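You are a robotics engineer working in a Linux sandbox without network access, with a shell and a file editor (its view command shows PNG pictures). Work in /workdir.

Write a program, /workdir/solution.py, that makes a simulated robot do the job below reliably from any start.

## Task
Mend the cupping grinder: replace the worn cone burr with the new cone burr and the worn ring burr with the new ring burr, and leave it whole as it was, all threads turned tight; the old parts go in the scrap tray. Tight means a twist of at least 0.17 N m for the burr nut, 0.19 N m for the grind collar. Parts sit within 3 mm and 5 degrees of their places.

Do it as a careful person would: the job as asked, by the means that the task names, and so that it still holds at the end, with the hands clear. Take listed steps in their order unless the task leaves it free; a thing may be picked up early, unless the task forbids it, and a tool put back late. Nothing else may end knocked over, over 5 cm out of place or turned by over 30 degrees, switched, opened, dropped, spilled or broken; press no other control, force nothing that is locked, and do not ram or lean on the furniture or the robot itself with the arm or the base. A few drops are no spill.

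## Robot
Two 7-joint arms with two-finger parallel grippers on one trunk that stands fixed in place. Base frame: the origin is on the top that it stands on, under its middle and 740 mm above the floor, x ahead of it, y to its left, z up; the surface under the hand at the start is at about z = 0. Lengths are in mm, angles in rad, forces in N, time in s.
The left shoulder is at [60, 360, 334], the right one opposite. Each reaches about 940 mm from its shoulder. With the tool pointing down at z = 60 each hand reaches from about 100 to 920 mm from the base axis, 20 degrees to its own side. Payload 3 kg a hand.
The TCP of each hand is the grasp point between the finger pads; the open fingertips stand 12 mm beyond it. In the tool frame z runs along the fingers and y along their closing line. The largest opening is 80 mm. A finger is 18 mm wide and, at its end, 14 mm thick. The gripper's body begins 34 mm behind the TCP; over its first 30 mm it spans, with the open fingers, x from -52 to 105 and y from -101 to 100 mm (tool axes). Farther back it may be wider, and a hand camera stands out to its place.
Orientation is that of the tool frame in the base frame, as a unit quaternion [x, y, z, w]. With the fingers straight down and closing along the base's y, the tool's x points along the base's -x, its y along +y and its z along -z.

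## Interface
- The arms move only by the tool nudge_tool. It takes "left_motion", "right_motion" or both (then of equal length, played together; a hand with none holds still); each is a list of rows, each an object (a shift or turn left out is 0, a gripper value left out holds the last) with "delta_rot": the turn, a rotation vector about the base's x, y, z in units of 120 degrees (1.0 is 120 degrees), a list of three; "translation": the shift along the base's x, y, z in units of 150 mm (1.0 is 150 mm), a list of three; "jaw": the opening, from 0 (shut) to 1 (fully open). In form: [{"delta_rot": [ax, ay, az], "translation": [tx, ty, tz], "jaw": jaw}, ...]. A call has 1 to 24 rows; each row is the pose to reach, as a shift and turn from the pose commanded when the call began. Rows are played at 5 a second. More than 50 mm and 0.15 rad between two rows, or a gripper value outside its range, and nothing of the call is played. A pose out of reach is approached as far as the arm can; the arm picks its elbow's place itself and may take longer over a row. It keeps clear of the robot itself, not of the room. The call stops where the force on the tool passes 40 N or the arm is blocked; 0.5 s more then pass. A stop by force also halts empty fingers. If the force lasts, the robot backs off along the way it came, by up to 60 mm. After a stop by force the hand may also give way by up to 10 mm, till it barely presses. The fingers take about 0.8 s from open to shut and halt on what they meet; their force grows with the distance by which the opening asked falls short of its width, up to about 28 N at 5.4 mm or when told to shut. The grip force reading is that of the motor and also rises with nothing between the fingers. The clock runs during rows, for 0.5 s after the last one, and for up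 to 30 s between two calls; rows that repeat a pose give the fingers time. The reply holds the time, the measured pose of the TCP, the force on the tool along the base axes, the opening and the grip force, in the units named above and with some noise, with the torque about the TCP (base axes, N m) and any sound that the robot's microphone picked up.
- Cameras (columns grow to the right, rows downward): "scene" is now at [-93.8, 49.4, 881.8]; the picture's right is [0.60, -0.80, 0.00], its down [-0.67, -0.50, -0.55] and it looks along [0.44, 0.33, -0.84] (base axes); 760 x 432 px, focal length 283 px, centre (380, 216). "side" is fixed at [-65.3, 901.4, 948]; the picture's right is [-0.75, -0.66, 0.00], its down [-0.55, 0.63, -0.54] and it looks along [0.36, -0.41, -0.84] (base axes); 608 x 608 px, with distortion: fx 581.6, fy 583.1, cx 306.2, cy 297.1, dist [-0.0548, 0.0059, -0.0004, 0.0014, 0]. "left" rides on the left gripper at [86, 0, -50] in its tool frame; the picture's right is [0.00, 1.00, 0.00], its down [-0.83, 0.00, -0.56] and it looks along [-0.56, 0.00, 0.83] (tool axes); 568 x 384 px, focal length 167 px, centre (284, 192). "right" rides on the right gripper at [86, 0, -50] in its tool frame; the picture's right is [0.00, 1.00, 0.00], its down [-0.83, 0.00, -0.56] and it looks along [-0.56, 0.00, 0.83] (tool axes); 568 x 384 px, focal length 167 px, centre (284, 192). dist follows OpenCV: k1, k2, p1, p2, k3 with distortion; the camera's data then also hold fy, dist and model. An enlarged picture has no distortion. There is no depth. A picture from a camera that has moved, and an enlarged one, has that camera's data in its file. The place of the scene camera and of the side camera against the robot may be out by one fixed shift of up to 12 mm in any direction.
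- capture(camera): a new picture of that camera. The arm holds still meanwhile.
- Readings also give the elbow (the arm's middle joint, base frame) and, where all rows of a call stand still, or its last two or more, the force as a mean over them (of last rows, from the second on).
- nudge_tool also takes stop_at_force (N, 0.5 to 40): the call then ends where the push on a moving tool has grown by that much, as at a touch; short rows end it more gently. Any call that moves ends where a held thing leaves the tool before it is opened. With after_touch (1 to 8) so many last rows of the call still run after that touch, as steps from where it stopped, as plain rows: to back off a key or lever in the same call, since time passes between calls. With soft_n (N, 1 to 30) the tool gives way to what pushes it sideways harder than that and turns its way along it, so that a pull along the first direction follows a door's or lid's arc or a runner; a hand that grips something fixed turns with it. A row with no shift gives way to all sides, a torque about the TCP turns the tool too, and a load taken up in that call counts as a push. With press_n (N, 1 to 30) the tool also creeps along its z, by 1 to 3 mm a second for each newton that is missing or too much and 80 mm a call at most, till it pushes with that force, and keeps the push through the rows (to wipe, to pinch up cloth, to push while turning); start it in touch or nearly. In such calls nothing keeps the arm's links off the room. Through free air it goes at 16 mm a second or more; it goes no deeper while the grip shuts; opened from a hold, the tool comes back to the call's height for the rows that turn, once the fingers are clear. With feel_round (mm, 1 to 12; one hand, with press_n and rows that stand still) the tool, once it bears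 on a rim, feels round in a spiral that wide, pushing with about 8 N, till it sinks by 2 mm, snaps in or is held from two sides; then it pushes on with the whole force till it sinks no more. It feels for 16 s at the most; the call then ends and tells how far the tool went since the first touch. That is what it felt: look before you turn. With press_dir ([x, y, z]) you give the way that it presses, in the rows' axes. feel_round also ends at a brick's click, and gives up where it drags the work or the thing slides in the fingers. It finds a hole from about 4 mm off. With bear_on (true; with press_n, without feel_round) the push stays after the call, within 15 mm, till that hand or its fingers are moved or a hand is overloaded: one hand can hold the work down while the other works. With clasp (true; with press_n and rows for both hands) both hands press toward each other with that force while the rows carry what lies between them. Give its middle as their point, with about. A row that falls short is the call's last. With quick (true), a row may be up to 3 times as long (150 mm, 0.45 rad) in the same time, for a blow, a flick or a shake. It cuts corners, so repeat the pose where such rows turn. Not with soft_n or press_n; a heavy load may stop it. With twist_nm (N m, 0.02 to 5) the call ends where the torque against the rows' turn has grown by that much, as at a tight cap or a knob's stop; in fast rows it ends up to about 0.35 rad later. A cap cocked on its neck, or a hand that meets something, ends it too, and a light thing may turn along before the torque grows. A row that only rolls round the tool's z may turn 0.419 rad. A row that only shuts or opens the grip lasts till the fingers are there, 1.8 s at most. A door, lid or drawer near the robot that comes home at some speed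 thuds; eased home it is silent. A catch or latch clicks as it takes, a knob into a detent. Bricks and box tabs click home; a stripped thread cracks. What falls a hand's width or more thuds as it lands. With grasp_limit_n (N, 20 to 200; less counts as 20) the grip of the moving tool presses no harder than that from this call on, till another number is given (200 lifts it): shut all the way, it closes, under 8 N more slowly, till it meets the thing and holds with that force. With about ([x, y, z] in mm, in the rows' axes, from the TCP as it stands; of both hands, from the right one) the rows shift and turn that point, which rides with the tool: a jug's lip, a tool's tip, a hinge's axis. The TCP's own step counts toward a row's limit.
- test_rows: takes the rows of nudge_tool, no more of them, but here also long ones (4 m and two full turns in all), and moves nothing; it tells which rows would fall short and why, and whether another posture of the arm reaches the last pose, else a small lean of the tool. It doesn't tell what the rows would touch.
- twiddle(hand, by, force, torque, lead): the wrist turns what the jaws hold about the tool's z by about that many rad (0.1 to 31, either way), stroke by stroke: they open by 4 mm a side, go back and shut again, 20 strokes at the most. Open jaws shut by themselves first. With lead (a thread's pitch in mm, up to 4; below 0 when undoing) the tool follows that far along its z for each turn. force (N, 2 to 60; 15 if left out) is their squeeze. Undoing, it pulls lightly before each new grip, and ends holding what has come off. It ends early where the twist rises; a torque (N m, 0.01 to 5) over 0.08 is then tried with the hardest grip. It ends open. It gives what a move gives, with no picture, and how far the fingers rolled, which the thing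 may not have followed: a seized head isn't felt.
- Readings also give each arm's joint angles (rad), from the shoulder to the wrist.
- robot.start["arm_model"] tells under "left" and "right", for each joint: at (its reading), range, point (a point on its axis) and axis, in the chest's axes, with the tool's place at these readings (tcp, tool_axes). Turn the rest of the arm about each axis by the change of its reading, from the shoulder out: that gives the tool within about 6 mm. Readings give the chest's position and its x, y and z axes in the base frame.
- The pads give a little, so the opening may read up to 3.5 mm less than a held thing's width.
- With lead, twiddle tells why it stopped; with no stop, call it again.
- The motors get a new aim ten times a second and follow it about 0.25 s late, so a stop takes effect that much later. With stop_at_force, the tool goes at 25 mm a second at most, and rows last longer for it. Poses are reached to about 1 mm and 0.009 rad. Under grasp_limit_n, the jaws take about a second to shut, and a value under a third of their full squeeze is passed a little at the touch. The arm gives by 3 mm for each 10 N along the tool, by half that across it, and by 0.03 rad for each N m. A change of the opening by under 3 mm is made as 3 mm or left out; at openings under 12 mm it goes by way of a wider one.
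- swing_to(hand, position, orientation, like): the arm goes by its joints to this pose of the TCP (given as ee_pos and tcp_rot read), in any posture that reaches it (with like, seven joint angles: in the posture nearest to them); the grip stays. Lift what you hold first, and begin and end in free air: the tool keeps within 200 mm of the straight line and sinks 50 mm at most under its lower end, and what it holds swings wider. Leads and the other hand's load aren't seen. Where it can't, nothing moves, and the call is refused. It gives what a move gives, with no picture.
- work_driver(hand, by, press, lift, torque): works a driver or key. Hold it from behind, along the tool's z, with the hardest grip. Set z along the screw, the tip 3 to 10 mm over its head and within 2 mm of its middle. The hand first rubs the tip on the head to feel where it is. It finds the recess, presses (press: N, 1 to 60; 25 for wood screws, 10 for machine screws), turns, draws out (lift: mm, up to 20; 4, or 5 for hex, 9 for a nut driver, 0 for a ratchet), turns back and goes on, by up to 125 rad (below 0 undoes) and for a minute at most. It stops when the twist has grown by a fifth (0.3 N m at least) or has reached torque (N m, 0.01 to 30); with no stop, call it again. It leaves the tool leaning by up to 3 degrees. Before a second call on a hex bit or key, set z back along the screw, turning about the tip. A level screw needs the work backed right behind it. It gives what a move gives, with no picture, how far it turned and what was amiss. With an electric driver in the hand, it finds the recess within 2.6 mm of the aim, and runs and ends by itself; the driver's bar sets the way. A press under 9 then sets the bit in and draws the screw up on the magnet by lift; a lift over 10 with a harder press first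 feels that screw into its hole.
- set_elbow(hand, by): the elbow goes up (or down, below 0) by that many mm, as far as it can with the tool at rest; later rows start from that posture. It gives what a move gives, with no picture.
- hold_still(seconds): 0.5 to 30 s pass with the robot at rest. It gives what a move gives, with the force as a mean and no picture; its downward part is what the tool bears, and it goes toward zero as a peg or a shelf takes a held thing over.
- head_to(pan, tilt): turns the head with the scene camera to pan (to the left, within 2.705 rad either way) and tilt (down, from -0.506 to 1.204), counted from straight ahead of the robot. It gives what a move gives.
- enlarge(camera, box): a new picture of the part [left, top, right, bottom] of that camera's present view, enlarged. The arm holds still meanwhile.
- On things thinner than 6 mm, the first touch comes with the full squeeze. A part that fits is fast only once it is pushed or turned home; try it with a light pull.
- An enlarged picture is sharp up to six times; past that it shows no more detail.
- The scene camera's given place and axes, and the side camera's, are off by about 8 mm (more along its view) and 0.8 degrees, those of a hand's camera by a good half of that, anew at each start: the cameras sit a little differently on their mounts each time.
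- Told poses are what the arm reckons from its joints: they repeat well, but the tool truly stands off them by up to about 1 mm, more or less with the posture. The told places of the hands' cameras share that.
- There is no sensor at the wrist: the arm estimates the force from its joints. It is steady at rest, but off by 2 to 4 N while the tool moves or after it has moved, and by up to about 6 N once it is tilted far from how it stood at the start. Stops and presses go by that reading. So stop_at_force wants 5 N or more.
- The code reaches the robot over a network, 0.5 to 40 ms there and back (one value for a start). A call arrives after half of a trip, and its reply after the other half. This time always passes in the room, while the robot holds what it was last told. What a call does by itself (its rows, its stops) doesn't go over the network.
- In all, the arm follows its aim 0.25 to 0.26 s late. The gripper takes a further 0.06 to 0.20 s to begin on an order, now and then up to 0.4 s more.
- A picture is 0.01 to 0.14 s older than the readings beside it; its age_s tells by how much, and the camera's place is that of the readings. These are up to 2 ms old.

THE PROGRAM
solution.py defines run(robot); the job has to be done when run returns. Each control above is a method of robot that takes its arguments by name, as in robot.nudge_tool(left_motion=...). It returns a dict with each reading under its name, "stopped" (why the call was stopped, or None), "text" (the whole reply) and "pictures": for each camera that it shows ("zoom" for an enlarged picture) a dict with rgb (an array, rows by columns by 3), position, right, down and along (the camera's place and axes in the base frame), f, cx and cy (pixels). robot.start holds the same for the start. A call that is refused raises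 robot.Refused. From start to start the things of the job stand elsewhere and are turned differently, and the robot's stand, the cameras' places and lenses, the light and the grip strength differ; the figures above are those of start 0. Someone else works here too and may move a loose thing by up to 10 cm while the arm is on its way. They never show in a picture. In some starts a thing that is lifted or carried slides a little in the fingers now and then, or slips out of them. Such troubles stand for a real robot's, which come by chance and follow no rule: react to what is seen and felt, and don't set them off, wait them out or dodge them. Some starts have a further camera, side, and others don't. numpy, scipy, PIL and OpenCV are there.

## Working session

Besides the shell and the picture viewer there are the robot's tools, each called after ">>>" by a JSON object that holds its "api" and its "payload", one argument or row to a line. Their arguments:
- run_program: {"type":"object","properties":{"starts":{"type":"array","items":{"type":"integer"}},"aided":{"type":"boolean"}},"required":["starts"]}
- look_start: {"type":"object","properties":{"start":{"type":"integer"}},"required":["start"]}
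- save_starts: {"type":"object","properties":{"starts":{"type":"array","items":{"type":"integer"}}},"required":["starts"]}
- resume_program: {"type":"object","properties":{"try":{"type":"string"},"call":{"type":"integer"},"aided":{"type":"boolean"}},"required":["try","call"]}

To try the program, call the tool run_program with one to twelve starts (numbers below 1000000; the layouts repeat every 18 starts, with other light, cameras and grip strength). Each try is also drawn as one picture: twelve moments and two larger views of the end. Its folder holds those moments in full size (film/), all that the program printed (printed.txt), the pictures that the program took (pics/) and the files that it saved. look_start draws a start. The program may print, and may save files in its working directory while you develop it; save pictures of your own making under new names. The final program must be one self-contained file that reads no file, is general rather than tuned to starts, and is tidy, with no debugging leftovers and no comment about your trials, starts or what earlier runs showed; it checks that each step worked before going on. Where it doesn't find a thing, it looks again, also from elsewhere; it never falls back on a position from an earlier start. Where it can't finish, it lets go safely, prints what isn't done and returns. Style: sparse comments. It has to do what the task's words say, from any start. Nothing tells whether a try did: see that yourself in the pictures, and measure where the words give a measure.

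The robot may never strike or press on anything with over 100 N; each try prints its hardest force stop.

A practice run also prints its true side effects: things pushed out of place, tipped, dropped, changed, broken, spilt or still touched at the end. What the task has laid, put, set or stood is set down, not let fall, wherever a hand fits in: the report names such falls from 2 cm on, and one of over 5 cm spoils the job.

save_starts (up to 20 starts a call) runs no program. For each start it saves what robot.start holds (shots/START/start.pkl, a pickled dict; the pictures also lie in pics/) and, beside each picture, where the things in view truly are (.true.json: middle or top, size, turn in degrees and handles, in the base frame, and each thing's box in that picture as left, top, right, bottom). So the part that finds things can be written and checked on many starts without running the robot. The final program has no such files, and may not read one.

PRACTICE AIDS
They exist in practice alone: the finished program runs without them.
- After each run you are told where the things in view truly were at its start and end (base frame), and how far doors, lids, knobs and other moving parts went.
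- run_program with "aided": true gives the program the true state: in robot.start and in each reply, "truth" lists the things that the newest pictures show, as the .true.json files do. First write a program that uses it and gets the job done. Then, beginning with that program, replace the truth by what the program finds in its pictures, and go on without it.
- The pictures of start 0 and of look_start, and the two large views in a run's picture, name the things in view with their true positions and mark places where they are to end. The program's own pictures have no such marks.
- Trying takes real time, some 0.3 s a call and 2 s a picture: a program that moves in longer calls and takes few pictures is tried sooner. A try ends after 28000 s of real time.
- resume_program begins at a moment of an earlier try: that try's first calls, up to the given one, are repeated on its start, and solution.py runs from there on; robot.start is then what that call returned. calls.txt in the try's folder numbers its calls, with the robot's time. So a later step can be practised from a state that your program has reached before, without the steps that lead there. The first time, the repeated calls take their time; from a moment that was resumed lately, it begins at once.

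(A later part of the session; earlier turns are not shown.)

View /workdir/runs/026_start60/film.png

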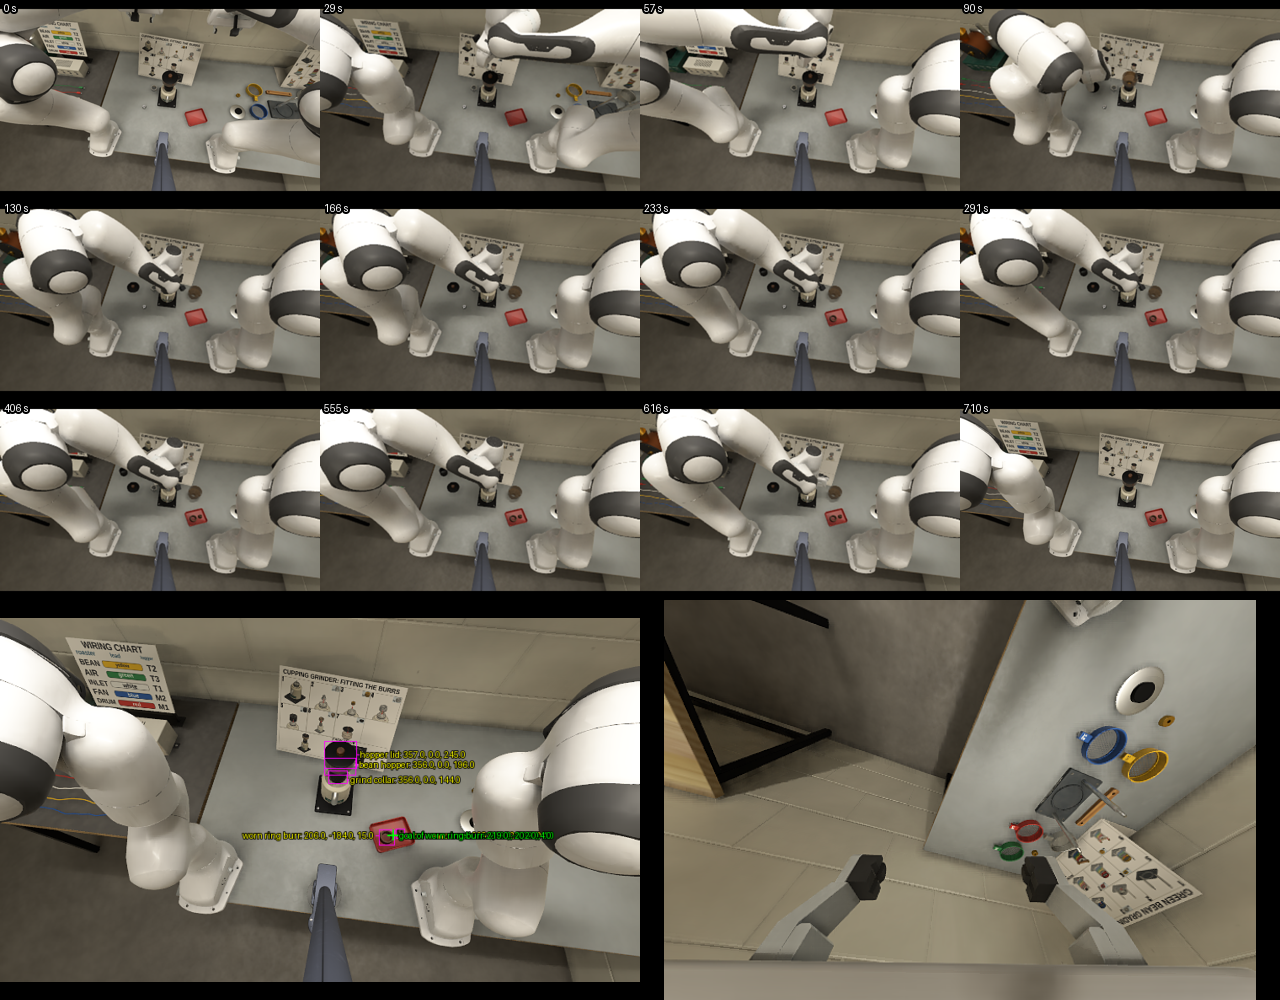

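```bash
cd /workdir && for s in 55 56 58 67 62 63 69; do echo "== $s"; grep -v "^  #" runs/026_start$s/log.txt | grep -E "lugs|ring burr|TROUBLE" | cut -c1-190 | head -48; done
```

```text
== 55
  V40 new ring burr n=107 half=18 s=0.71/0.3 got=[220.6 179.2 13.1] tilt=1 truth=[221.0 179.0 11.0] yaw=-25 tilt=0 err=[-0.4 0.2 2.1]
  V42 new ring burr n=35 half=18 s=0.73/0.5 got=[220.4 180.0 10.6] tilt=1 truth=[221.0 179.0 11.0] yaw=-25 tilt=0 err=[-0.6 1.0 -0.4]
  V42 lugs 154 truth=155.0
scrap ['worn ring burr'] #118 real=375 cpu=13
take ['worn ring burr', ''] #118 real=381 cpu=18
  V121 worn ring burr n=1 half=18 s=0.60/0.4 got=[305.6 50.7 140.3] tilt=1 truth=[306.0 50.0 140.0] yaw=-90 tilt=0 err=[-0.4 0.7 0.3]
  V121 lugs 89 truth=90.0
  V123 worn ring burr n=1 half=18 s=0.64/0.4 got=[305.3 51.3 140.2] tilt=1 truth=[306.0 50.0 140.0] yaw=-90 tilt=0 err=[-0.7 1.3 0.2]
  V123 lugs 90 truth=90.0
  V129 held worn ring burr s=0.82 moved=[-0.6 0.1 -0.0] tilt=0.2 (was 0.0) err=[0.2 0.1 -0.0] [306.0 51.0 201.0] yaw=-90 tilt=0 lug=90
  V131 held worn ring burr s=0.76 moved=[-0.1 -0.2 0.0] tilt=0.2 (was 0.1) err=[0.5 -0.4 0.4] [218.0 -204.0 65.0] yaw=-135 tilt=0 lug=46
  V138 worn ring burr n=35 half=18 s=0.88/0.4 got=[218.8 -203.6 15.0] tilt=1 truth=[219.0 -204.0 15.0] yaw=-135 tilt=0 err=[-0.2 0.4 0.0]
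  V138 lugs 164 truth=45.0
install ['new ring burr'] #354 real=993 cpu=45
take ['new ring burr', ''] #354 real=993 cpu=45
  V357 new ring burr n=35 half=18 s=0.86/0.4 got=[221.5 178.6 11.2] tilt=0 truth=[221.0 179.0 11.0] yaw=-25 tilt=0 err=[0.5 -0.4 0.2]
  V357 lugs 154 truth=155.0
  V363 held new ring burr s=0.81 moved=[1.3 0.3 -0.4] tilt=0.3 (was 0.1) err=[-0.2 0.6 -0.4] [221.0 178.0 61.0] yaw=-26 tilt=0 lug=154
  V366 held new ring burr s=0.84 moved=[-0.1 -1.2 -0.2] tilt=0.1 (was 0.2) err=[-0.4 -1.1 -0.3] [307.0 50.0 201.0] yaw=90 tilt=0 lug=-90
  V371 new ring burr n=1 half=18 s=0.59/0.4 got=[307.0 50.3 140.1] tilt=1 truth=[306.0 50.0 140.0] yaw=91 tilt=0 err=[1.0 0.3 0.1]
  V371 lugs 173 truth=91.0
  TROUBLE the new ring burr is not in its place
recover ['new ring burr'] #371 real=1040 cpu=47
search_grinder ['new ring burr', ''] #373 real=1042 cpu=47
  V375 new ring burr n=330 half=20 s=0.66/0.5 got=[307.2 50.2 140.0] tilt=1 truth=[306.0 50.0 140.0] yaw=91 tilt=0 err=[1.2 0.2 -0.0]
  V376 new ring burr n=1 half=18 s=0.67/0.4 got=[307.1 50.2 140.2] tilt=1 truth=[306.0 50.0 140.0] yaw=91 tilt=0 err=[1.1 0.2 0.2]
  V376 lugs 86 truth=91.0
install ['new ring burr'] #376 real=1052 cpu=49
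take ['new ring burr', ''] #376 real=1052 cpu=49
  V378 new ring burr n=1 half=18 s=0.63/0.4 got=[307.2 50.1 140.2] tilt=0 truth=[306.0 50.0 140.0] yaw=91 tilt=0 err=[1.2 0.1 0.2]
  V378 lugs 148 truth=91.0
  V380 new ring burr n=1 half=18 s=0.62/0.4 got=[307.2 50.1 140.2] tilt=0 truth=[306.0 50.0 140.0] yaw=91 tilt=0 err=[1.2 0.1 0.2]
  V380 lugs 28 truth=91.0
  V382 new ring burr n=1 half=18 s=0.62/0.4 got=[306.7 50.0 140.3] tilt=0 truth=[306.0 50.0 140.0] yaw=91 tilt=0 err=[0.7 0.0 0.3]
  V382 lugs 133 truth=91.0
  V384 new ring burr n=1 half=18 s=0.62/0.4 got=[307.0 50.2 140.4] tilt=1 truth=[306.0 50.0 140.0] yaw=91 tilt=0 err=[1.0 0.2 0.4]
  V384 lugs 13 truth=91.0
  V386 new ring burr n=1 half=18 s=0.64/0.4 got=[307.1 50.3 140.1] tilt=1 truth=[306.0 50.0 140.0] yaw=91 tilt=0 err=[1.1 0.3 0.1]
  V386 lugs 132 truth=91.0
  V388 new ring burr n=1 half=18 s=0.62/0.4 got=[306.9 50.4 140.2] tilt=1 truth=[306.0 50.0 140.0] yaw=91 tilt=0 err=[0.9 0.4 0.2]
  V388 lugs 13 truth=91.0
  V390 new ring burr n=1 half=18 s=0.63/0.4 got=[307.1 50.4 140.5] tilt=0 truth=[306.0 50.0 140.0] yaw=91 tilt=0 err=[1.1 0.4 0.5]
  V390 lugs 73 truth=91.0
  V392 new ring burr n=1 half=18 s=0.62/0.4 got=[307.1 50.4 140.4] tilt=0 truth=[306.0 50.0 140.0] yaw=91 tilt=0 err=[1.1 0.4 0.4]
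  V392 lugs 178 truth=91.0
  TROUBLE the new ring burr cannot be seen well
recover ['new ring burr'] #392 real=1092 cpu=53
search_grinder ['new ring burr', ''] #394 real=1095 cpu=53
== 56
  V40 new ring burr n=105 half=18 s=0.45/0.3 got=[194.6 332.1 11.4] tilt=1 truth=[195.0 332.0 11.0] yaw=26 tilt=0 err=[-0.4 0.1 0.4]
  V42 new ring burr n=35 half=18 s=0.73/0.5 got=[194.5 333.7 9.0] tilt=1 truth=[195.0 332.0 11.0] yaw=26 tilt=0 err=[-0.5 1.7 -2.0]
  V42 lugs 26 truth=26.0
scrap ['worn ring burr'] #120 real=340 cpu=13
take ['worn ring burr', ''] #120 real=353 cpu=17
  V123 worn ring burr n=1 half=18 s=0.70/0.4 got=[304.8 50.1 140.5] tilt=1 truth=[306.0 50.0 140.0] yaw=-90 tilt=0 err=[-1.2 0.1 0.5]
  V123 lugs 89 truth=90.0
  V125 worn ring burr n=1 half=18 s=0.60/0.4 got=[305.3 50.4 140.0] tilt=0 truth=[306.0 50.0 140.0] yaw=-90 tilt=0 err=[-0.7 0.4 0.0]
  V125 lugs 90 truth=90.0
  V131 held worn ring burr s=0.78 moved=[0.5 0.5 -0.0] tilt=0.3 (was 0.2) err=[0.3 0.5 -0.5] [305.0 50.0 200.0] yaw=-90 tilt=0 lug=90
  V136 held worn ring burr s=0.75 moved=[0.2 -0.8 -0.1] tilt=0.2 (was 0.4) err=[0.5 -0.3 0.1] [287.0 -212.0 65.0] yaw=120 tilt=0 lug=-61
  V143 worn ring burr n=35 half=18 s=0.88/0.4 got=[286.7 -210.9 14.8] tilt=0 truth=[288.0 -211.0 15.0] yaw=120 tilt=0 err=[-1.3 0.1 -0.2]
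  V143 lugs 120 truth=120.0
install ['new ring burr'] #395 real=1063 cpu=46
take ['new ring burr', ''] #395 real=1063 cpu=46
  V397 new ring burr n=35 half=18 s=0.82/0.4 got=[195.1 332.2 11.4] tilt=0 truth=[195.0 332.0 11.0] yaw=26 tilt=0 err=[0.1 0.2 0.4]
  V397 lugs 26 truth=26.0
  V404 new ring burr n=35 half=18 s=0.84/0.4 got=[194.7 332.0 11.2] tilt=0 truth=[195.0 332.0 11.0] yaw=26 tilt=0 err=[-0.3 0.0 0.2]
  V404 lugs 106 truth=26.0
  V407 new ring burr n=35 half=18 s=0.83/0.4 got=[194.2 332.1 11.1] tilt=0 truth=[195.0 332.0 11.0] yaw=26 tilt=0 err=[-0.8 0.1 0.1]
  V407 lugs 25 truth=26.0
  V412 new ring burr n=35 half=18 s=0.84/0.4 got=[195.3 332.1 11.5] tilt=0 truth=[195.0 332.0 11.0] yaw=26 tilt=0 err=[0.3 0.1 0.5]
  V412 lugs 105 truth=26.0
  V416 new ring burr n=35 half=18 s=0.82/0.4 got=[194.5 331.7 11.3] tilt=0 truth=[195.0 332.0 11.0] yaw=26 tilt=0 err=[-0.5 -0.3 0.3]
  V416 lugs 25 truth=26.0
  V420 new ring burr n=35 half=18 s=0.85/0.4 got=[194.6 331.8 10.8] tilt=0 truth=[195.0 332.0 11.0] yaw=26 tilt=0 err=[-0.4 -0.2 -0.2]
  V420 lugs 105 truth=26.0
  V424 new ring burr n=35 half=18 s=0.81/0.4 got=[194.0 332.5 11.5] tilt=0 truth=[195.0 332.0 11.0] yaw=26 tilt=0 err=[-1.0 0.5 0.5]
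  V424 lugs 25 truth=26.0
  V427 new ring burr n=35 half=18 s=0.85/0.4 got=[194.9 332.1 11.6] tilt=0 truth=[195.0 332.0 11.0] yaw=26 tilt=0 err=[-0.1 0.1 0.6]
  V427 lugs 106 truth=26.0
  V430 new ring burr n=35 half=18 s=0.78/0.4 got=[192.9 332.1 11.3] tilt=0 truth=[195.0 332.0 11.0] yaw=26 tilt=0 err=[-2.1 0.1 0.3]
  V430 lugs 25 truth=26.0
  TROUBLE the new ring burr cannot be seen well
recover ['new ring burr'] #430 real=1154 cpu=65
  V434 new ring burr n=1808 half=18 s=0.76/0.3 got=[193.8 332.2 10.3] tilt=0 truth=[195.0 332.0 11.0] yaw=26 tilt=0 err=[-1.2 0.2 -0.7]
  V435 new ring burr n=35 half=18 s=0.77/0.5 got=[192.7 333.6 8.6] tilt=1 truth=[195.0 332.0 11.0] yaw=26 tilt=0 err=[-2.3 1.6 -2.4]
  V435 lugs 26 truth=26.0
install ['new ring burr'] #435 real=1170 cpu=70
take ['new ring burr', ''] #435 real=1170 cpu=70
  V439 new ring burr n=35 half=18 s=0.84/0.4 got=[195.0 332.1 11.6] tilt=0 truth=[195.0 332.0 11.0] yaw=26 tilt=0 err=[0.0 0.1 0.6]
  V439 lugs 106 truth=26.0
  V442 new ring burr n=35 half=18 s=0.83/0.4 got=[194.1 332.3 11.0] tilt=0 truth=[195.0 332.0 11.0] yaw=26 tilt=0 err=[-0.9 0.3 0.0]
  V442 lugs 25 truth=26.0
  V445 new ring burr n=35 half=18 s=0.83/0.4 got=[194.6 332.2 11.2] tilt=0 truth=[195.0 332.0 11.0] yaw=26 tilt=0 err=[-0.4 0.2 0.2]
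  V445 lugs 106 truth=26.0
  V448 new ring burr n=35 half=18 s=0.82/0.4 got=[194.6 332.3 11.5] tilt=0 truth=[195.0 332.0 11.0] yaw=26 tilt=0 err=[-0.4 0.3 0.5]
  V448 lugs 26 truth=26.0
== 58
  V40 new ring burr n=89 half=18 s=0.76/0.3 got=[311.3 245.5 11.0] tilt=1 truth=[311.0 246.0 11.0] yaw=123 tilt=0 err=[0.3 -0.5 0.0]
  V41 new ring burr n=35 half=18 s=0.77/0.5 got=[311.2 245.5 11.0] tilt=1 truth=[311.0 246.0 11.0] yaw=123 tilt=0 err=[0.2 -0.5 0.0]
  V41 lugs 123 truth=123.0
scrap ['worn ring burr'] #131 real=350 cpu=17
take ['worn ring burr', ''] #131 real=363 cpu=21
  V134 worn ring burr n=1 half=18 s=0.61/0.4 got=[356.4 99.7 140.4] tilt=0 truth=[356.0 100.0 140.0] yaw=-90 tilt=0 err=[0.4 -0.3 0.4]
  V134 lugs 90 truth=90.0
  V136 worn ring burr n=1 half=18 s=0.64/0.4 got=[356.2 99.5 140.3] tilt=0 truth=[356.0 100.0 140.0] yaw=-90 tilt=0 err=[0.2 -0.5 0.3]
  V136 lugs 90 truth=90.0
  V142 held worn ring burr s=0.68 moved=[-0.3 -0.4 -0.3] tilt=0.1 (was 0.0) err=[-0.0 -0.7 -0.3] [356.0 100.0 201.0] yaw=-90 tilt=0 lug=90
  V144 held worn ring burr s=0.74 moved=[0.1 -0.3 -0.0] tilt=0.4 (was 0.4) err=[-0.3 -1.0 -0.4] [353.0 -182.0 65.0] yaw=-120 tilt=0 lug=60
  V151 worn ring burr n=35 half=18 s=0.87/0.4 got=[354.3 -182.9 15.1] tilt=1 truth=[354.0 -182.0 15.0] yaw=-120 tilt=0 err=[0.3 -0.9 0.1]
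  V151 lugs 59 truth=60.0
install ['new ring burr'] #386 real=1009 cpu=47
take ['new ring burr', ''] #386 real=1009 cpu=47
  V393 new ring burr n=35 half=18 s=0.83/0.4 got=[311.0 245.4 11.4] tilt=0 truth=[311.0 246.0 11.0] yaw=123 tilt=0 err=[0.0 -0.6 0.4]
  V393 lugs 124 truth=123.0
  V399 held new ring burr s=0.81 moved=[-0.6 0.5 -0.5] tilt=0.3 (was 0.1) err=[0.3 0.5 -0.6] [311.0 245.0 61.0] yaw=123 tilt=0 lug=124
  V402 held new ring burr s=0.77 moved=[0.2 -0.5 0.2] tilt=0.1 (was 0.1) err=[-0.2 0.0 -0.4] [356.0 100.0 200.0] yaw=89 tilt=0 lug=90
  V407 new ring burr n=1 half=18 s=0.64/0.4 got=[355.7 99.9 140.4] tilt=0 truth=[356.0 100.0 140.0] yaw=89 tilt=0 err=[-0.3 -0.1 0.4]
  V407 lugs 24 truth=89.0
  TROUBLE the new ring burr is not in its place
recover ['new ring burr'] #407 real=1063 cpu=50
search_grinder ['new ring burr', ''] #409 real=1065 cpu=50
  V411 new ring burr n=330 half=20 s=0.57/0.5 got=[356.0 100.0 139.5] tilt=1 truth=[356.0 100.0 140.0] yaw=89 tilt=0 err=[-0.0 -0.0 -0.5]
  V412 new ring burr n=1 half=18 s=0.62/0.4 got=[355.3 100.1 140.1] tilt=0 truth=[356.0 100.0 140.0] yaw=89 tilt=0 err=[-0.7 0.1 0.1]
  V412 lugs 90 truth=89.0
install ['new ring burr'] #412 real=1073 cpu=51
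take ['new ring burr', ''] #412 real=1073 cpu=51
  V414 new ring burr n=1 half=18 s=0.62/0.4 got=[355.3 100.0 140.1] tilt=1 truth=[356.0 100.0 140.0] yaw=89 tilt=0 err=[-0.7 0.0 0.1]
  V414 lugs 149 truth=89.0
  V416 new ring burr n=1 half=18 s=0.66/0.4 got=[355.5 100.2 140.5] tilt=1 truth=[356.0 100.0 140.0] yaw=89 tilt=0 err=[-0.5 0.2 0.5]
  V416 lugs 89 truth=89.0
  V418 new ring burr n=1 half=18 s=0.55/0.4 got=[355.5 99.9 140.5] tilt=0 truth=[356.0 100.0 140.0] yaw=89 tilt=0 err=[-0.5 -0.1 0.5]
  V418 lugs 14 truth=89.0
  V420 new ring burr n=1 half=18 s=0.61/0.4 got=[355.4 99.9 140.6] tilt=0 truth=[356.0 100.0 140.0] yaw=89 tilt=0 err=[-0.6 -0.1 0.6]
  V420 lugs 134 truth=89.0
  V422 new ring burr n=1 half=18 s=0.58/0.4 got=[355.8 99.7 140.3] tilt=0 truth=[356.0 100.0 140.0] yaw=89 tilt=0 err=[-0.2 -0.3 0.3]
  V422 lugs 14 truth=89.0
  V424 new ring burr n=1 half=18 s=0.62/0.4 got=[355.6 100.0 140.6] tilt=0 truth=[356.0 100.0 140.0] yaw=89 tilt=0 err=[-0.4 0.0 0.6]
  V424 lugs 89 truth=89.0
  V426 new ring burr n=1 half=18 s=0.56/0.4 got=[355.3 99.8 140.5] tilt=0 truth=[356.0 100.0 140.0] yaw=89 tilt=0 err=[-0.7 -0.2 0.5]
  V426 lugs 89 truth=89.0
  V432 held new ring burr s=0.77 moved=[-0.1 0.2 -0.5] tilt=0.3 (was 0.0) err=[0.2 -0.4 0.0] [355.0 101.0 202.0] yaw=90 tilt=0 lug=89
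  V434 held new ring burr s=0.78 moved=[-0.0 -0.3 -0.1] tilt=0.2 (was 0.1) err=[-0.1 -0.1 -0.5] [356.0 100.0 200.0] yaw=90 tilt=0 lug=90
  V439 new ring burr n=1 half=18 s=0.57/0.4 got=[355.5 100.1 140.3] tilt=0 truth=[356.0 101.0 140.0] yaw=90 tilt=0 err=[-0.5 -0.9 0.3]
  V439 lugs 89 truth=90.0
== 67
  V41 new ring burr n=96 half=18 s=0.33/0.3 got=[199.6 -35.2 8.8] tilt=0 truth=[72.0 114.0 11.0] yaw=-14 tilt=0 err=[127.6 -149.2 -2.2]
  V43 new ring burr n=35 half=18 s=0.23/0.5 got=None truth=[72.0 114.0 11.0] yaw=-14 tilt=0 err=
  V41 new ring burr n=91 half=18 s=0.31/0.3 got=[278.2 -39.6 12.9] tilt=0 truth=[72.0 114.0 11.0] yaw=-14 tilt=0 err=[206.2 -153.6 1.9]
  V44 new ring burr n=35 half=18 s=0.27/0.5 got=None truth=[72.0 114.0 11.0] yaw=-14 tilt=0 err=
  V41 new ring burr n=88 half=18 s=0.36/0.3 got=[145.5 48.3 10.9] tilt=0 truth=[72.0 114.0 11.0] yaw=-14 tilt=0 err=[73.5 -65.7 -0.1]
  V45 new ring burr n=35 half=18 s=0.29/0.5 got=None truth=[72.0 114.0 11.0] yaw=-14 tilt=0 err=
  V46 new ring burr n=79 half=18 s=0.24/0.3 got=None truth=[72.0 114.0 11.0] yaw=-14 tilt=0 err=
  V47 new ring burr n=26 half=18 s=0.61/0.3 got=[72.0 112.5 11.1] tilt=0 truth=[72.0 114.0 11.0] yaw=-14 tilt=0 err=[-0.0 -1.5 0.1]
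  V48 new ring burr n=35 half=18 s=0.61/0.5 got=[71.9 112.5 11.2] tilt=1 truth=[72.0 114.0 11.0] yaw=-14 tilt=0 err=[-0.1 -1.5 0.2]
  V48 lugs 166 truth=166.0
scrap ['worn ring burr'] #131 real=448 cpu=20
take ['worn ring burr', ''] #131 real=465 cpu=25
  V140 worn ring burr n=1 half=18 s=0.63/0.4 got=[255.5 50.2 140.4] tilt=1 truth=[256.0 50.0 140.0] yaw=-90 tilt=0 err=[-0.5 0.2 0.4]
  V140 lugs 89 truth=90.0
  V142 worn ring burr n=1 half=18 s=0.59/0.4 got=[256.2 51.2 140.7] tilt=1 truth=[256.0 50.0 140.0] yaw=-90 tilt=0 err=[0.2 1.2 0.7]
  V142 lugs 88 truth=90.0
  V148 held worn ring burr s=0.75 moved=[-0.9 -0.0 -0.5] tilt=0.4 (was 0.0) err=[0.3 -0.8 -0.2] [256.0 50.0 201.0] yaw=-90 tilt=0 lug=-92
  V151 held worn ring burr s=0.66 moved=[-0.0 -0.1 0.4] tilt=0.1 (was 0.1) err=[-0.1 -0.1 0.4] [120.0 -209.0 65.0] yaw=-75 tilt=0 lug=-77
  V158 worn ring burr n=35 half=18 s=0.88/0.4 got=[120.5 -209.6 14.9] tilt=1 truth=[121.0 -210.0 15.0] yaw=-75 tilt=0 err=[-0.5 0.4 -0.1]
  V158 lugs 104 truth=105.0
  TROUBLE there is no room for the burr nut
install ['new ring burr'] #430 real=1289 cpu=80
take ['new ring burr', ''] #430 real=1289 cpu=80
  V438 new ring burr n=35 half=18 s=0.81/0.4 got=[72.0 114.3 11.6] tilt=0 truth=[72.0 114.0 11.0] yaw=-14 tilt=0 err=[-0.0 0.3 0.6]
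  V438 lugs 165 truth=166.0
  V444 held new ring burr s=0.82 moved=[-0.9 0.5 0.3] tilt=0.3 (was 0.0) err=[-0.4 0.8 0.5] [72.0 114.0 61.0] yaw=-14 tilt=0 lug=165
  V451 held new ring burr s=0.85 moved=[-0.1 -0.6 0.1] tilt=0.6 (was 0.5) err=[-0.8 0.1 0.5] [313.0 -345.0 59.0] yaw=121 tilt=0 lug=-60
  V457 new ring burr n=35 half=18 s=0.80/0.4 got=[315.9 -330.8 11.2] tilt=0 truth=[315.0 -331.0 11.0] yaw=121 tilt=0 err=[0.9 0.2 0.2]
  V457 lugs 167 truth=121.0
take ['new ring burr', ''] #457 real=1395 cpu=92
  V460 new ring burr n=35 half=18 s=0.83/0.4 got=[315.6 -330.7 11.0] tilt=1 truth=[315.0 -331.0 11.0] yaw=121 tilt=0 err=[0.6 0.3 -0.0]
  V460 lugs 121 truth=121.0
  V462 new ring burr n=35 half=18 s=0.81/0.4 got=[315.7 -330.7 11.0] tilt=1 truth=[315.0 -331.0 11.0] yaw=121 tilt=0 err=[0.7 0.3 0.0]
  V462 lugs 122 truth=121.0
  V468 held new ring burr s=0.82 moved=[0.2 0.3 0.1] tilt=0.3 (was 0.1) err=[0.7 -0.3 0.3] [315.0 -331.0 62.0] yaw=121 tilt=0 lug=121
  V477 held new ring burr s=0.79 moved=[-0.2 -0.6 -0.1] tilt=0.4 (was 0.3) err=[-0.0 0.0 0.3] [256.0 51.0 201.0] yaw=88 tilt=1 lug=89
  V482 new ring burr n=1 half=18 s=0.66/0.4 got=[256.4 49.7 140.2] tilt=0 truth=[256.0 50.0 140.0] yaw=88 tilt=0 err=[0.4 -0.3 0.2]
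  V482 lugs 29 truth=88.0
  TROUBLE the new ring burr is not in its place
recover ['new ring burr'] #482 real=1462 cpu=96
search_grinder ['new ring burr', ''] #484 real=1465 cpu=96
  V486 new ring burr n=330 half=20 s=0.68/0.5 got=[256.8 50.1 139.5] tilt=1 truth=[256.0 50.0 140.0] yaw=88 tilt=0 err=[0.8 0.1 -0.5]
  V487 new ring burr n=1 half=18 s=0.68/0.4 got=[256.3 50.1 140.1] tilt=0 truth=[256.0 50.0 140.0] yaw=88 tilt=0 err=[0.3 0.1 0.1]
  V487 lugs 92 truth=88.0
install ['new ring burr'] #487 real=1474 cpu=97
take ['new ring burr', ''] #487 real=1474 cpu=97
  V489 new ring burr n=1 half=18 s=0.66/0.4 got=[256.2 50.1 139.6] tilt=0 truth=[256.0 50.0 140.0] yaw=88 tilt=0 err=[0.2 0.1 -0.4]
  V489 lugs 152 truth=88.0
== 62
  V41 new ring burr n=92 half=18 s=0.81/0.3 got=[203.6 254.9 9.1] tilt=1 truth=[204.0 256.0 11.0] yaw=71 tilt=0 err=[-0.4 -1.1 -1.9]
  V43 new ring burr n=35 half=18 s=0.77/0.5 got=[203.6 255.2 8.5] tilt=1 truth=[204.0 256.0 11.0] yaw=71 tilt=0 err=[-0.4 -0.8 -2.5]
  V43 lugs 72 truth=71.0
scrap ['worn ring burr'] #123 real=330 cpu=13
take ['worn ring burr', ''] #123 real=338 cpu=20
  V131 worn ring burr n=1 half=18 s=0.58/0.4 got=[304.9 49.7 140.1] tilt=0 truth=[306.0 50.0 140.0] yaw=-90 tilt=0 err=[-1.1 -0.3 0.1]
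  V131 lugs 91 truth=90.0
  V133 worn ring burr n=1 half=18 s=0.59/0.4 got=[304.7 49.7 140.5] tilt=0 truth=[306.0 50.0 140.0] yaw=-90 tilt=0 err=[-1.3 -0.3 0.5]
  V133 lugs 90 truth=90.0
  V139 held worn ring burr s=0.66 moved=[-0.5 -0.7 0.0] tilt=0.5 (was 0.1) err=[-0.1 -1.7 -0.2] [306.0 50.0 201.0] yaw=-90 tilt=0 lug=-90
  V141 held worn ring burr s=0.68 moved=[-0.4 -0.1 -0.3] tilt=0.3 (was 0.4) err=[-1.4 -1.4 -0.9] [207.0 -238.0 64.0] yaw=-120 tilt=1 lug=-120
  V148 worn ring burr n=35 half=18 s=0.86/0.4 got=[206.0 -238.3 15.3] tilt=1 truth=[208.0 -237.0 15.0] yaw=-120 tilt=0 err=[-2.0 -1.3 0.3]
  V148 lugs 61 truth=60.0
install ['new ring burr'] #365 real=982 cpu=49
take ['new ring burr', ''] #365 real=982 cpu=49
  V367 new ring burr n=35 half=18 s=0.83/0.4 got=[203.2 257.0 10.7] tilt=1 truth=[204.0 256.0 11.0] yaw=71 tilt=0 err=[-0.8 1.0 -0.3]
  V367 lugs 72 truth=71.0
  V373 held new ring burr s=0.85 moved=[-0.1 -0.0 0.3] tilt=0.2 (was 0.1) err=[-0.4 0.6 -0.2] [204.0 256.0 60.0] yaw=71 tilt=0 lug=-108
  V376 held new ring burr s=0.86 moved=[-0.1 0.1 0.3] tilt=0.1 (was 0.1) err=[-0.4 -0.2 0.4] [305.0 50.0 201.0] yaw=89 tilt=0 lug=-90
  V381 new ring burr n=1 half=18 s=0.74/0.4 got=[305.9 49.4 140.0] tilt=0 truth=[306.0 49.0 140.0] yaw=89 tilt=0 err=[-0.1 0.4 0.0]
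  V381 lugs 91 truth=89.0
== 63
  V39 new ring burr n=103 half=18 s=0.78/0.3 got=[402.6 292.0 8.7] tilt=0 truth=[402.0 293.0 11.0] yaw=-27 tilt=0 err=[0.6 -1.0 -2.3]
  V41 new ring burr n=35 half=18 s=0.77/0.5 got=[403.2 293.0 7.2] tilt=0 truth=[402.0 293.0 11.0] yaw=-27 tilt=0 err=[1.2 0.0 -3.8]
  V41 lugs 155 truth=153.0
scrap ['worn ring burr'] #130 real=397 cpu=15
take ['worn ring burr', ''] #130 real=407 cpu=19
  V133 worn ring burr n=1 half=18 s=0.64/0.4 got=[356.5 -0.6 140.0] tilt=0 truth=[356.0 0.0 140.0] yaw=-90 tilt=0 err=[0.5 -0.6 0.0]
  V133 lugs 89 truth=90.0
  V135 worn ring burr n=1 half=18 s=0.63/0.4 got=[356.7 -0.3 140.2] tilt=0 truth=[356.0 0.0 140.0] yaw=-90 tilt=0 err=[0.7 -0.3 0.2]
  V135 lugs 91 truth=90.0
  V141 held worn ring burr s=0.83 moved=[-0.4 0.2 0.3] tilt=0.1 (was 0.1) err=[-1.2 0.2 0.2] [356.0 1.0 201.0] yaw=-90 tilt=0 lug=91
  V144 held worn ring burr s=0.84 moved=[0.3 -0.4 -0.1] tilt=0.2 (was 0.1) err=[-1.5 0.3 0.3] [275.0 -223.0 66.0] yaw=-60 tilt=0 lug=120
  V151 worn ring burr n=35 half=18 s=0.85/0.4 got=[275.6 -225.0 14.5] tilt=0 truth=[275.0 -224.0 15.0] yaw=-61 tilt=0 err=[0.6 -1.0 -0.5]
  V151 lugs 120 truth=119.0
install ['new ring burr'] #366 real=1035 cpu=44
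take ['new ring burr', ''] #366 real=1035 cpu=44
  V368 new ring burr n=35 half=18 s=0.84/0.4 got=[402.6 292.9 10.9] tilt=1 truth=[402.0 293.0 11.0] yaw=-27 tilt=0 err=[0.6 -0.1 -0.1]
  V368 lugs 153 truth=153.0
  V370 new ring burr n=35 half=18 s=0.84/0.4 got=[402.5 292.7 10.6] tilt=0 truth=[402.0 293.0 11.0] yaw=-27 tilt=0 err=[0.5 -0.3 -0.4]
  V370 lugs 152 truth=153.0
  V376 held new ring burr s=0.83 moved=[0.3 1.3 0.0] tilt=0.3 (was 0.0) err=[0.9 0.4 0.3] [402.0 292.0 61.0] yaw=-27 tilt=0 lug=153
  V379 held new ring burr s=0.81 moved=[-1.1 -1.1 -0.0] tilt=0.1 (was 0.1) err=[-1.3 0.9 0.0] [354.0 -2.0 201.0] yaw=91 tilt=0 lug=-89
  V384 new ring burr n=1 half=18 s=0.65/0.4 got=[356.2 0.1 140.1] tilt=1 truth=[356.0 0.0 140.0] yaw=91 tilt=0 err=[0.2 0.1 0.1]
  V384 lugs 90 truth=91.0
== 69
  V40 new ring burr n=105 half=18 s=0.29/0.3 got=None truth=[215.0 436.0 11.0] yaw=36 tilt=0 err=
  V42 new ring burr n=76 half=18 s=0.23/0.3 got=None truth=[215.0 436.0 11.0] yaw=36 tilt=0 err=
  V43 new ring burr n=12 half=18 s=0.32/0.3 got=[495.3 -152.8 9.3] tilt=0 truth=[215.0 436.0 11.0] yaw=36 tilt=0 err=[280.3 -588.8 -1.7]
  V44 new ring burr n=35 half=18 s=0.27/0.5 got=None truth=[215.0 436.0 11.0] yaw=36 tilt=0 err=
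  V43 new ring burr n=10 half=18 s=0.29/0.3 got=None truth=[215.0 436.0 11.0] yaw=36 tilt=0 err=
  V45 new ring burr n=20 half=18 s=0.23/0.3 got=None truth=[215.0 436.0 11.0] yaw=36 tilt=0 err=
  V46 new ring burr n=33 half=18 s=0.00/0.3 got=None truth=[215.0 436.0 11.0] yaw=36 tilt=0 err=
  V47 new ring burr n=41 half=18 s=0.69/0.3 got=[216.8 435.7 9.0] tilt=0 truth=[215.0 436.0 11.0] yaw=36 tilt=0 err=[1.8 -0.3 -2.0]
  V48 new ring burr n=35 half=18 s=0.70/0.5 got=[216.8 435.9 9.0] tilt=0 truth=[215.0 436.0 11.0] yaw=36 tilt=0 err=[1.8 -0.1 -2.0]
  V48 lugs 37 truth=36.0
scrap ['worn ring burr'] #126 real=370 cpu=16
take ['worn ring burr', ''] #126 real=374 cpu=19
  V129 worn ring burr n=1 half=18 s=0.62/0.4 got=[356.7 99.5 140.5] tilt=0 truth=[356.0 100.0 140.0] yaw=-90 tilt=0 err=[0.7 -0.5 0.5]
  V129 lugs 90 truth=90.0
  V131 worn ring burr n=1 half=18 s=0.58/0.4 got=[356.3 99.9 140.5] tilt=1 truth=[356.0 100.0 140.0] yaw=-90 tilt=0 err=[0.3 -0.1 0.5]
  V131 lugs 89 truth=90.0
  V137 held worn ring burr s=0.83 moved=[-0.4 0.0 -0.0] tilt=0.5 (was 0.2) err=[-0.0 -0.0 0.2] [356.0 100.0 202.0] yaw=-90 tilt=0 lug=-91
  V142 held worn ring burr s=0.79 moved=[0.3 0.5 0.2] tilt=0.4 (was 0.3) err=[0.6 0.6 -0.4] [285.0 -226.0 65.0] yaw=26 tilt=0 lug=29
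  V149 worn ring burr n=35 half=18 s=0.87/0.4 got=[285.5 -224.9 15.2] tilt=1 truth=[285.0 -225.0 15.0] yaw=26 tilt=0 err=[0.5 0.1 0.2]
  V149 lugs 27 truth=26.0
install ['new ring burr'] #368 real=1016 cpu=45
take ['new ring burr', ''] #368 real=1016 cpu=45
  V376 new ring burr n=35 half=18 s=0.79/0.4 got=[216.1 437.6 10.6] tilt=0 truth=[215.0 436.0 11.0] yaw=36 tilt=0 err=[1.1 1.6 -0.4]
  V376 lugs 37 truth=36.0
  V382 held new ring burr s=0.76 moved=[-0.2 0.1 0.6] tilt=0.3 (was 0.0) err=[1.2 0.7 -0.1] [215.0 437.0 61.0] yaw=36 tilt=0 lug=-143
  V387 held new ring burr s=0.81 moved=[-0.8 0.4 0.1] tilt=0.2 (was 0.2) err=[-1.1 2.3 0.3] [501.0 318.0 59.0] yaw=156 tilt=0 lug=-23
  V393 new ring burr n=35 half=18 s=0.83/0.4 got=[516.0 320.7 11.3] tilt=0 truth=[515.0 318.0 11.0] yaw=156 tilt=0 err=[1.0 2.7 0.3]
  V393 lugs 157 truth=156.0
take ['new ring burr', ''] #393 real=1085 cpu=49
  V395 new ring burr n=35 half=18 s=0.88/0.4 got=[515.6 320.2 10.8] tilt=0 truth=[515.0 318.0 11.0] yaw=156 tilt=0 err=[0.6 2.2 -0.2]
  V395 lugs 157 truth=156.0
  V401 held new ring burr s=0.82 moved=[0.1 1.0 -0.4] tilt=0.1 (was 0.1) err=[-0.4 1.4 -0.4] [514.0 320.0 60.0] yaw=157 tilt=0 lug=157
  V404 held new ring burr s=0.83 moved=[0.5 -0.2 0.6] tilt=0.2 (was 0.1) err=[0.4 0.7 0.1] [355.0 101.0 200.0] yaw=89 tilt=0 lug=90
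  V409 new ring burr n=1 half=18 s=0.64/0.4 got=[355.7 101.9 140.5] tilt=1 truth=[355.0 101.0 140.0] yaw=90 tilt=0 err=[0.7 0.9 0.5]
  V409 lugs 91 truth=90.0
```

```bash
cd /workdir && cat dev/recs.py; ls dev; ls runs/026_start56/pics | head -8
```

```text
import sys,glob,pickle,os,json
sys.path.insert(0,'/workdir/dev')
from core import *
from v0 import load
np.set_printoptions(precision=2,suppress=True,linewidth=200)
PARTS={p.name:p for p in TAKE_OFF+PUT_ON}
def records(pat,kinds=None):
    for d in sorted(glob.glob('/workdir/runs/'+pat)):
        if not os.path.exists(d+'/rec.pkl'): continue
        files=[f for f in sorted(glob.glob(d+'/pics/*.png'),key=lambda f:int(os.path.basename(f).split('_')[0])) if not os.path.basename(f).startswith('000_')]
        R=pickle.load(open(d+'/rec.pkl','rb')); mounts=pickle.load(open(d+'/mounts.pkl','rb')) if os.path.exists(d+'/mounts.pkl') else {r['cam']:r['mount'] for r in R if r['kind']=='mount'}
        for r in R:
            if r['kind']=='mount' or (kinds and r['kind'] not in kinds): continue
            r['run']=os.path.basename(d); r['file']=files[r['pic']-1]; r['cal']=r['mount'] is not None
            r['mount']=mounts.get(r['cam']); r['t']=next((t for t in r['truth'] if t['name']==r.get('part')),None)
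            yield r
import functools
@functools.cache
def ground_of(d,cam): 
    im=load(f'{d}/000_{cam}.png')['rgb']; return np.median(im,(0,1))
def view_of(r): return View(load(r['file']),r['mount'],r['hand'],r.get('ground',ground_of(os.path.dirname(r['file']),r['cam']) if r['cam']!='scene' else None))
def true_pose(r):
    p=PARTS[r['part']]; return Pose(np.array(r['t']['centre'],float)-p.height/2*UP,lug=heading(np.radians(r['t']['yaw'])))
def draw(r,view,sets,box=None,gain=None):
    im=load(r['file'])['rgb'].astype(np.float32)
    if box is not None:
        c,rad=box; u=view.project(c); h=rad*view.scale(c); k=380/(2*h)
    else: u=view.size/2; k=1; h=None
    W,H=(380,380) if h else view.size
    M=np.float32([[k,0,W/2-k*u[0]],[0,k,H/2-k*u[1]]]); im=cv2.warpAffine(im,M,(int(W),int(H)),flags=cv2.INTER_CUBIC)
    im=np.uint8(np.clip(255*(np.clip(im,0,255)/255)**(gain or 0.7),0,255)).copy()
    for pts,col in sets:
        for q in view.project(pts)@M[:,:2].T+M[:,2]: cv2.circle(im,(int(round(q[0]*4)),int(round(q[1]*4))),4,col,-1,cv2.LINE_AA,2)
    cv2.putText(im,f"{r['run'][-2:]} {r['n']}",(3,12),0,0.45,(255,255,0)); return im
def sheet(ims,cols,name='/workdir/pics/m.png'):
    H=max(i.shape[0] for i in ims); W=max(i.shape[1] for i in ims); rows=-(-len(ims)//cols); S=np.zeros((rows*H,cols*W,3),np.uint8)
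    for k,i in enumerate(ims): S[k//cols*H:k//cols*H+i.shape[0],k%cols*W:k%cols*W+i.shape[1]]=i
    cv2.imwrite(name,S[...,::-1])
aid.py
build.sh
core.py
e1.py
e2.py
e3.py
e4.py
e5.py
e6.py
e7.py
e8.py
e9.py
fake.py
fk.sh
kin.py
m7.npy
mk.sh
mont.py
mounts.pkl
pp.sh
recs.py
smoke.py
sub.py
t_ba.py
t_base.py
t_cal.py
t_close.py
t_clut.py
t_cost.py
t_dbg.py
t_dbg2.py
t_dim.py
t_facts.py
t_held.py
t_hop.py
t_hop2.py
t_kin.py
t_leaf.py
t_look.py
t_lug.py
t_m2.py
t_noise.py
t_prof.py
t_scene.py
t_tray.py
t_v1.py
t_wide.py
v0.py
xlib.py
000_left.json
000_left.png
000_right.json
000_right.png
000_scene.json
000_scene.png
000_side.json
000_side.png
```

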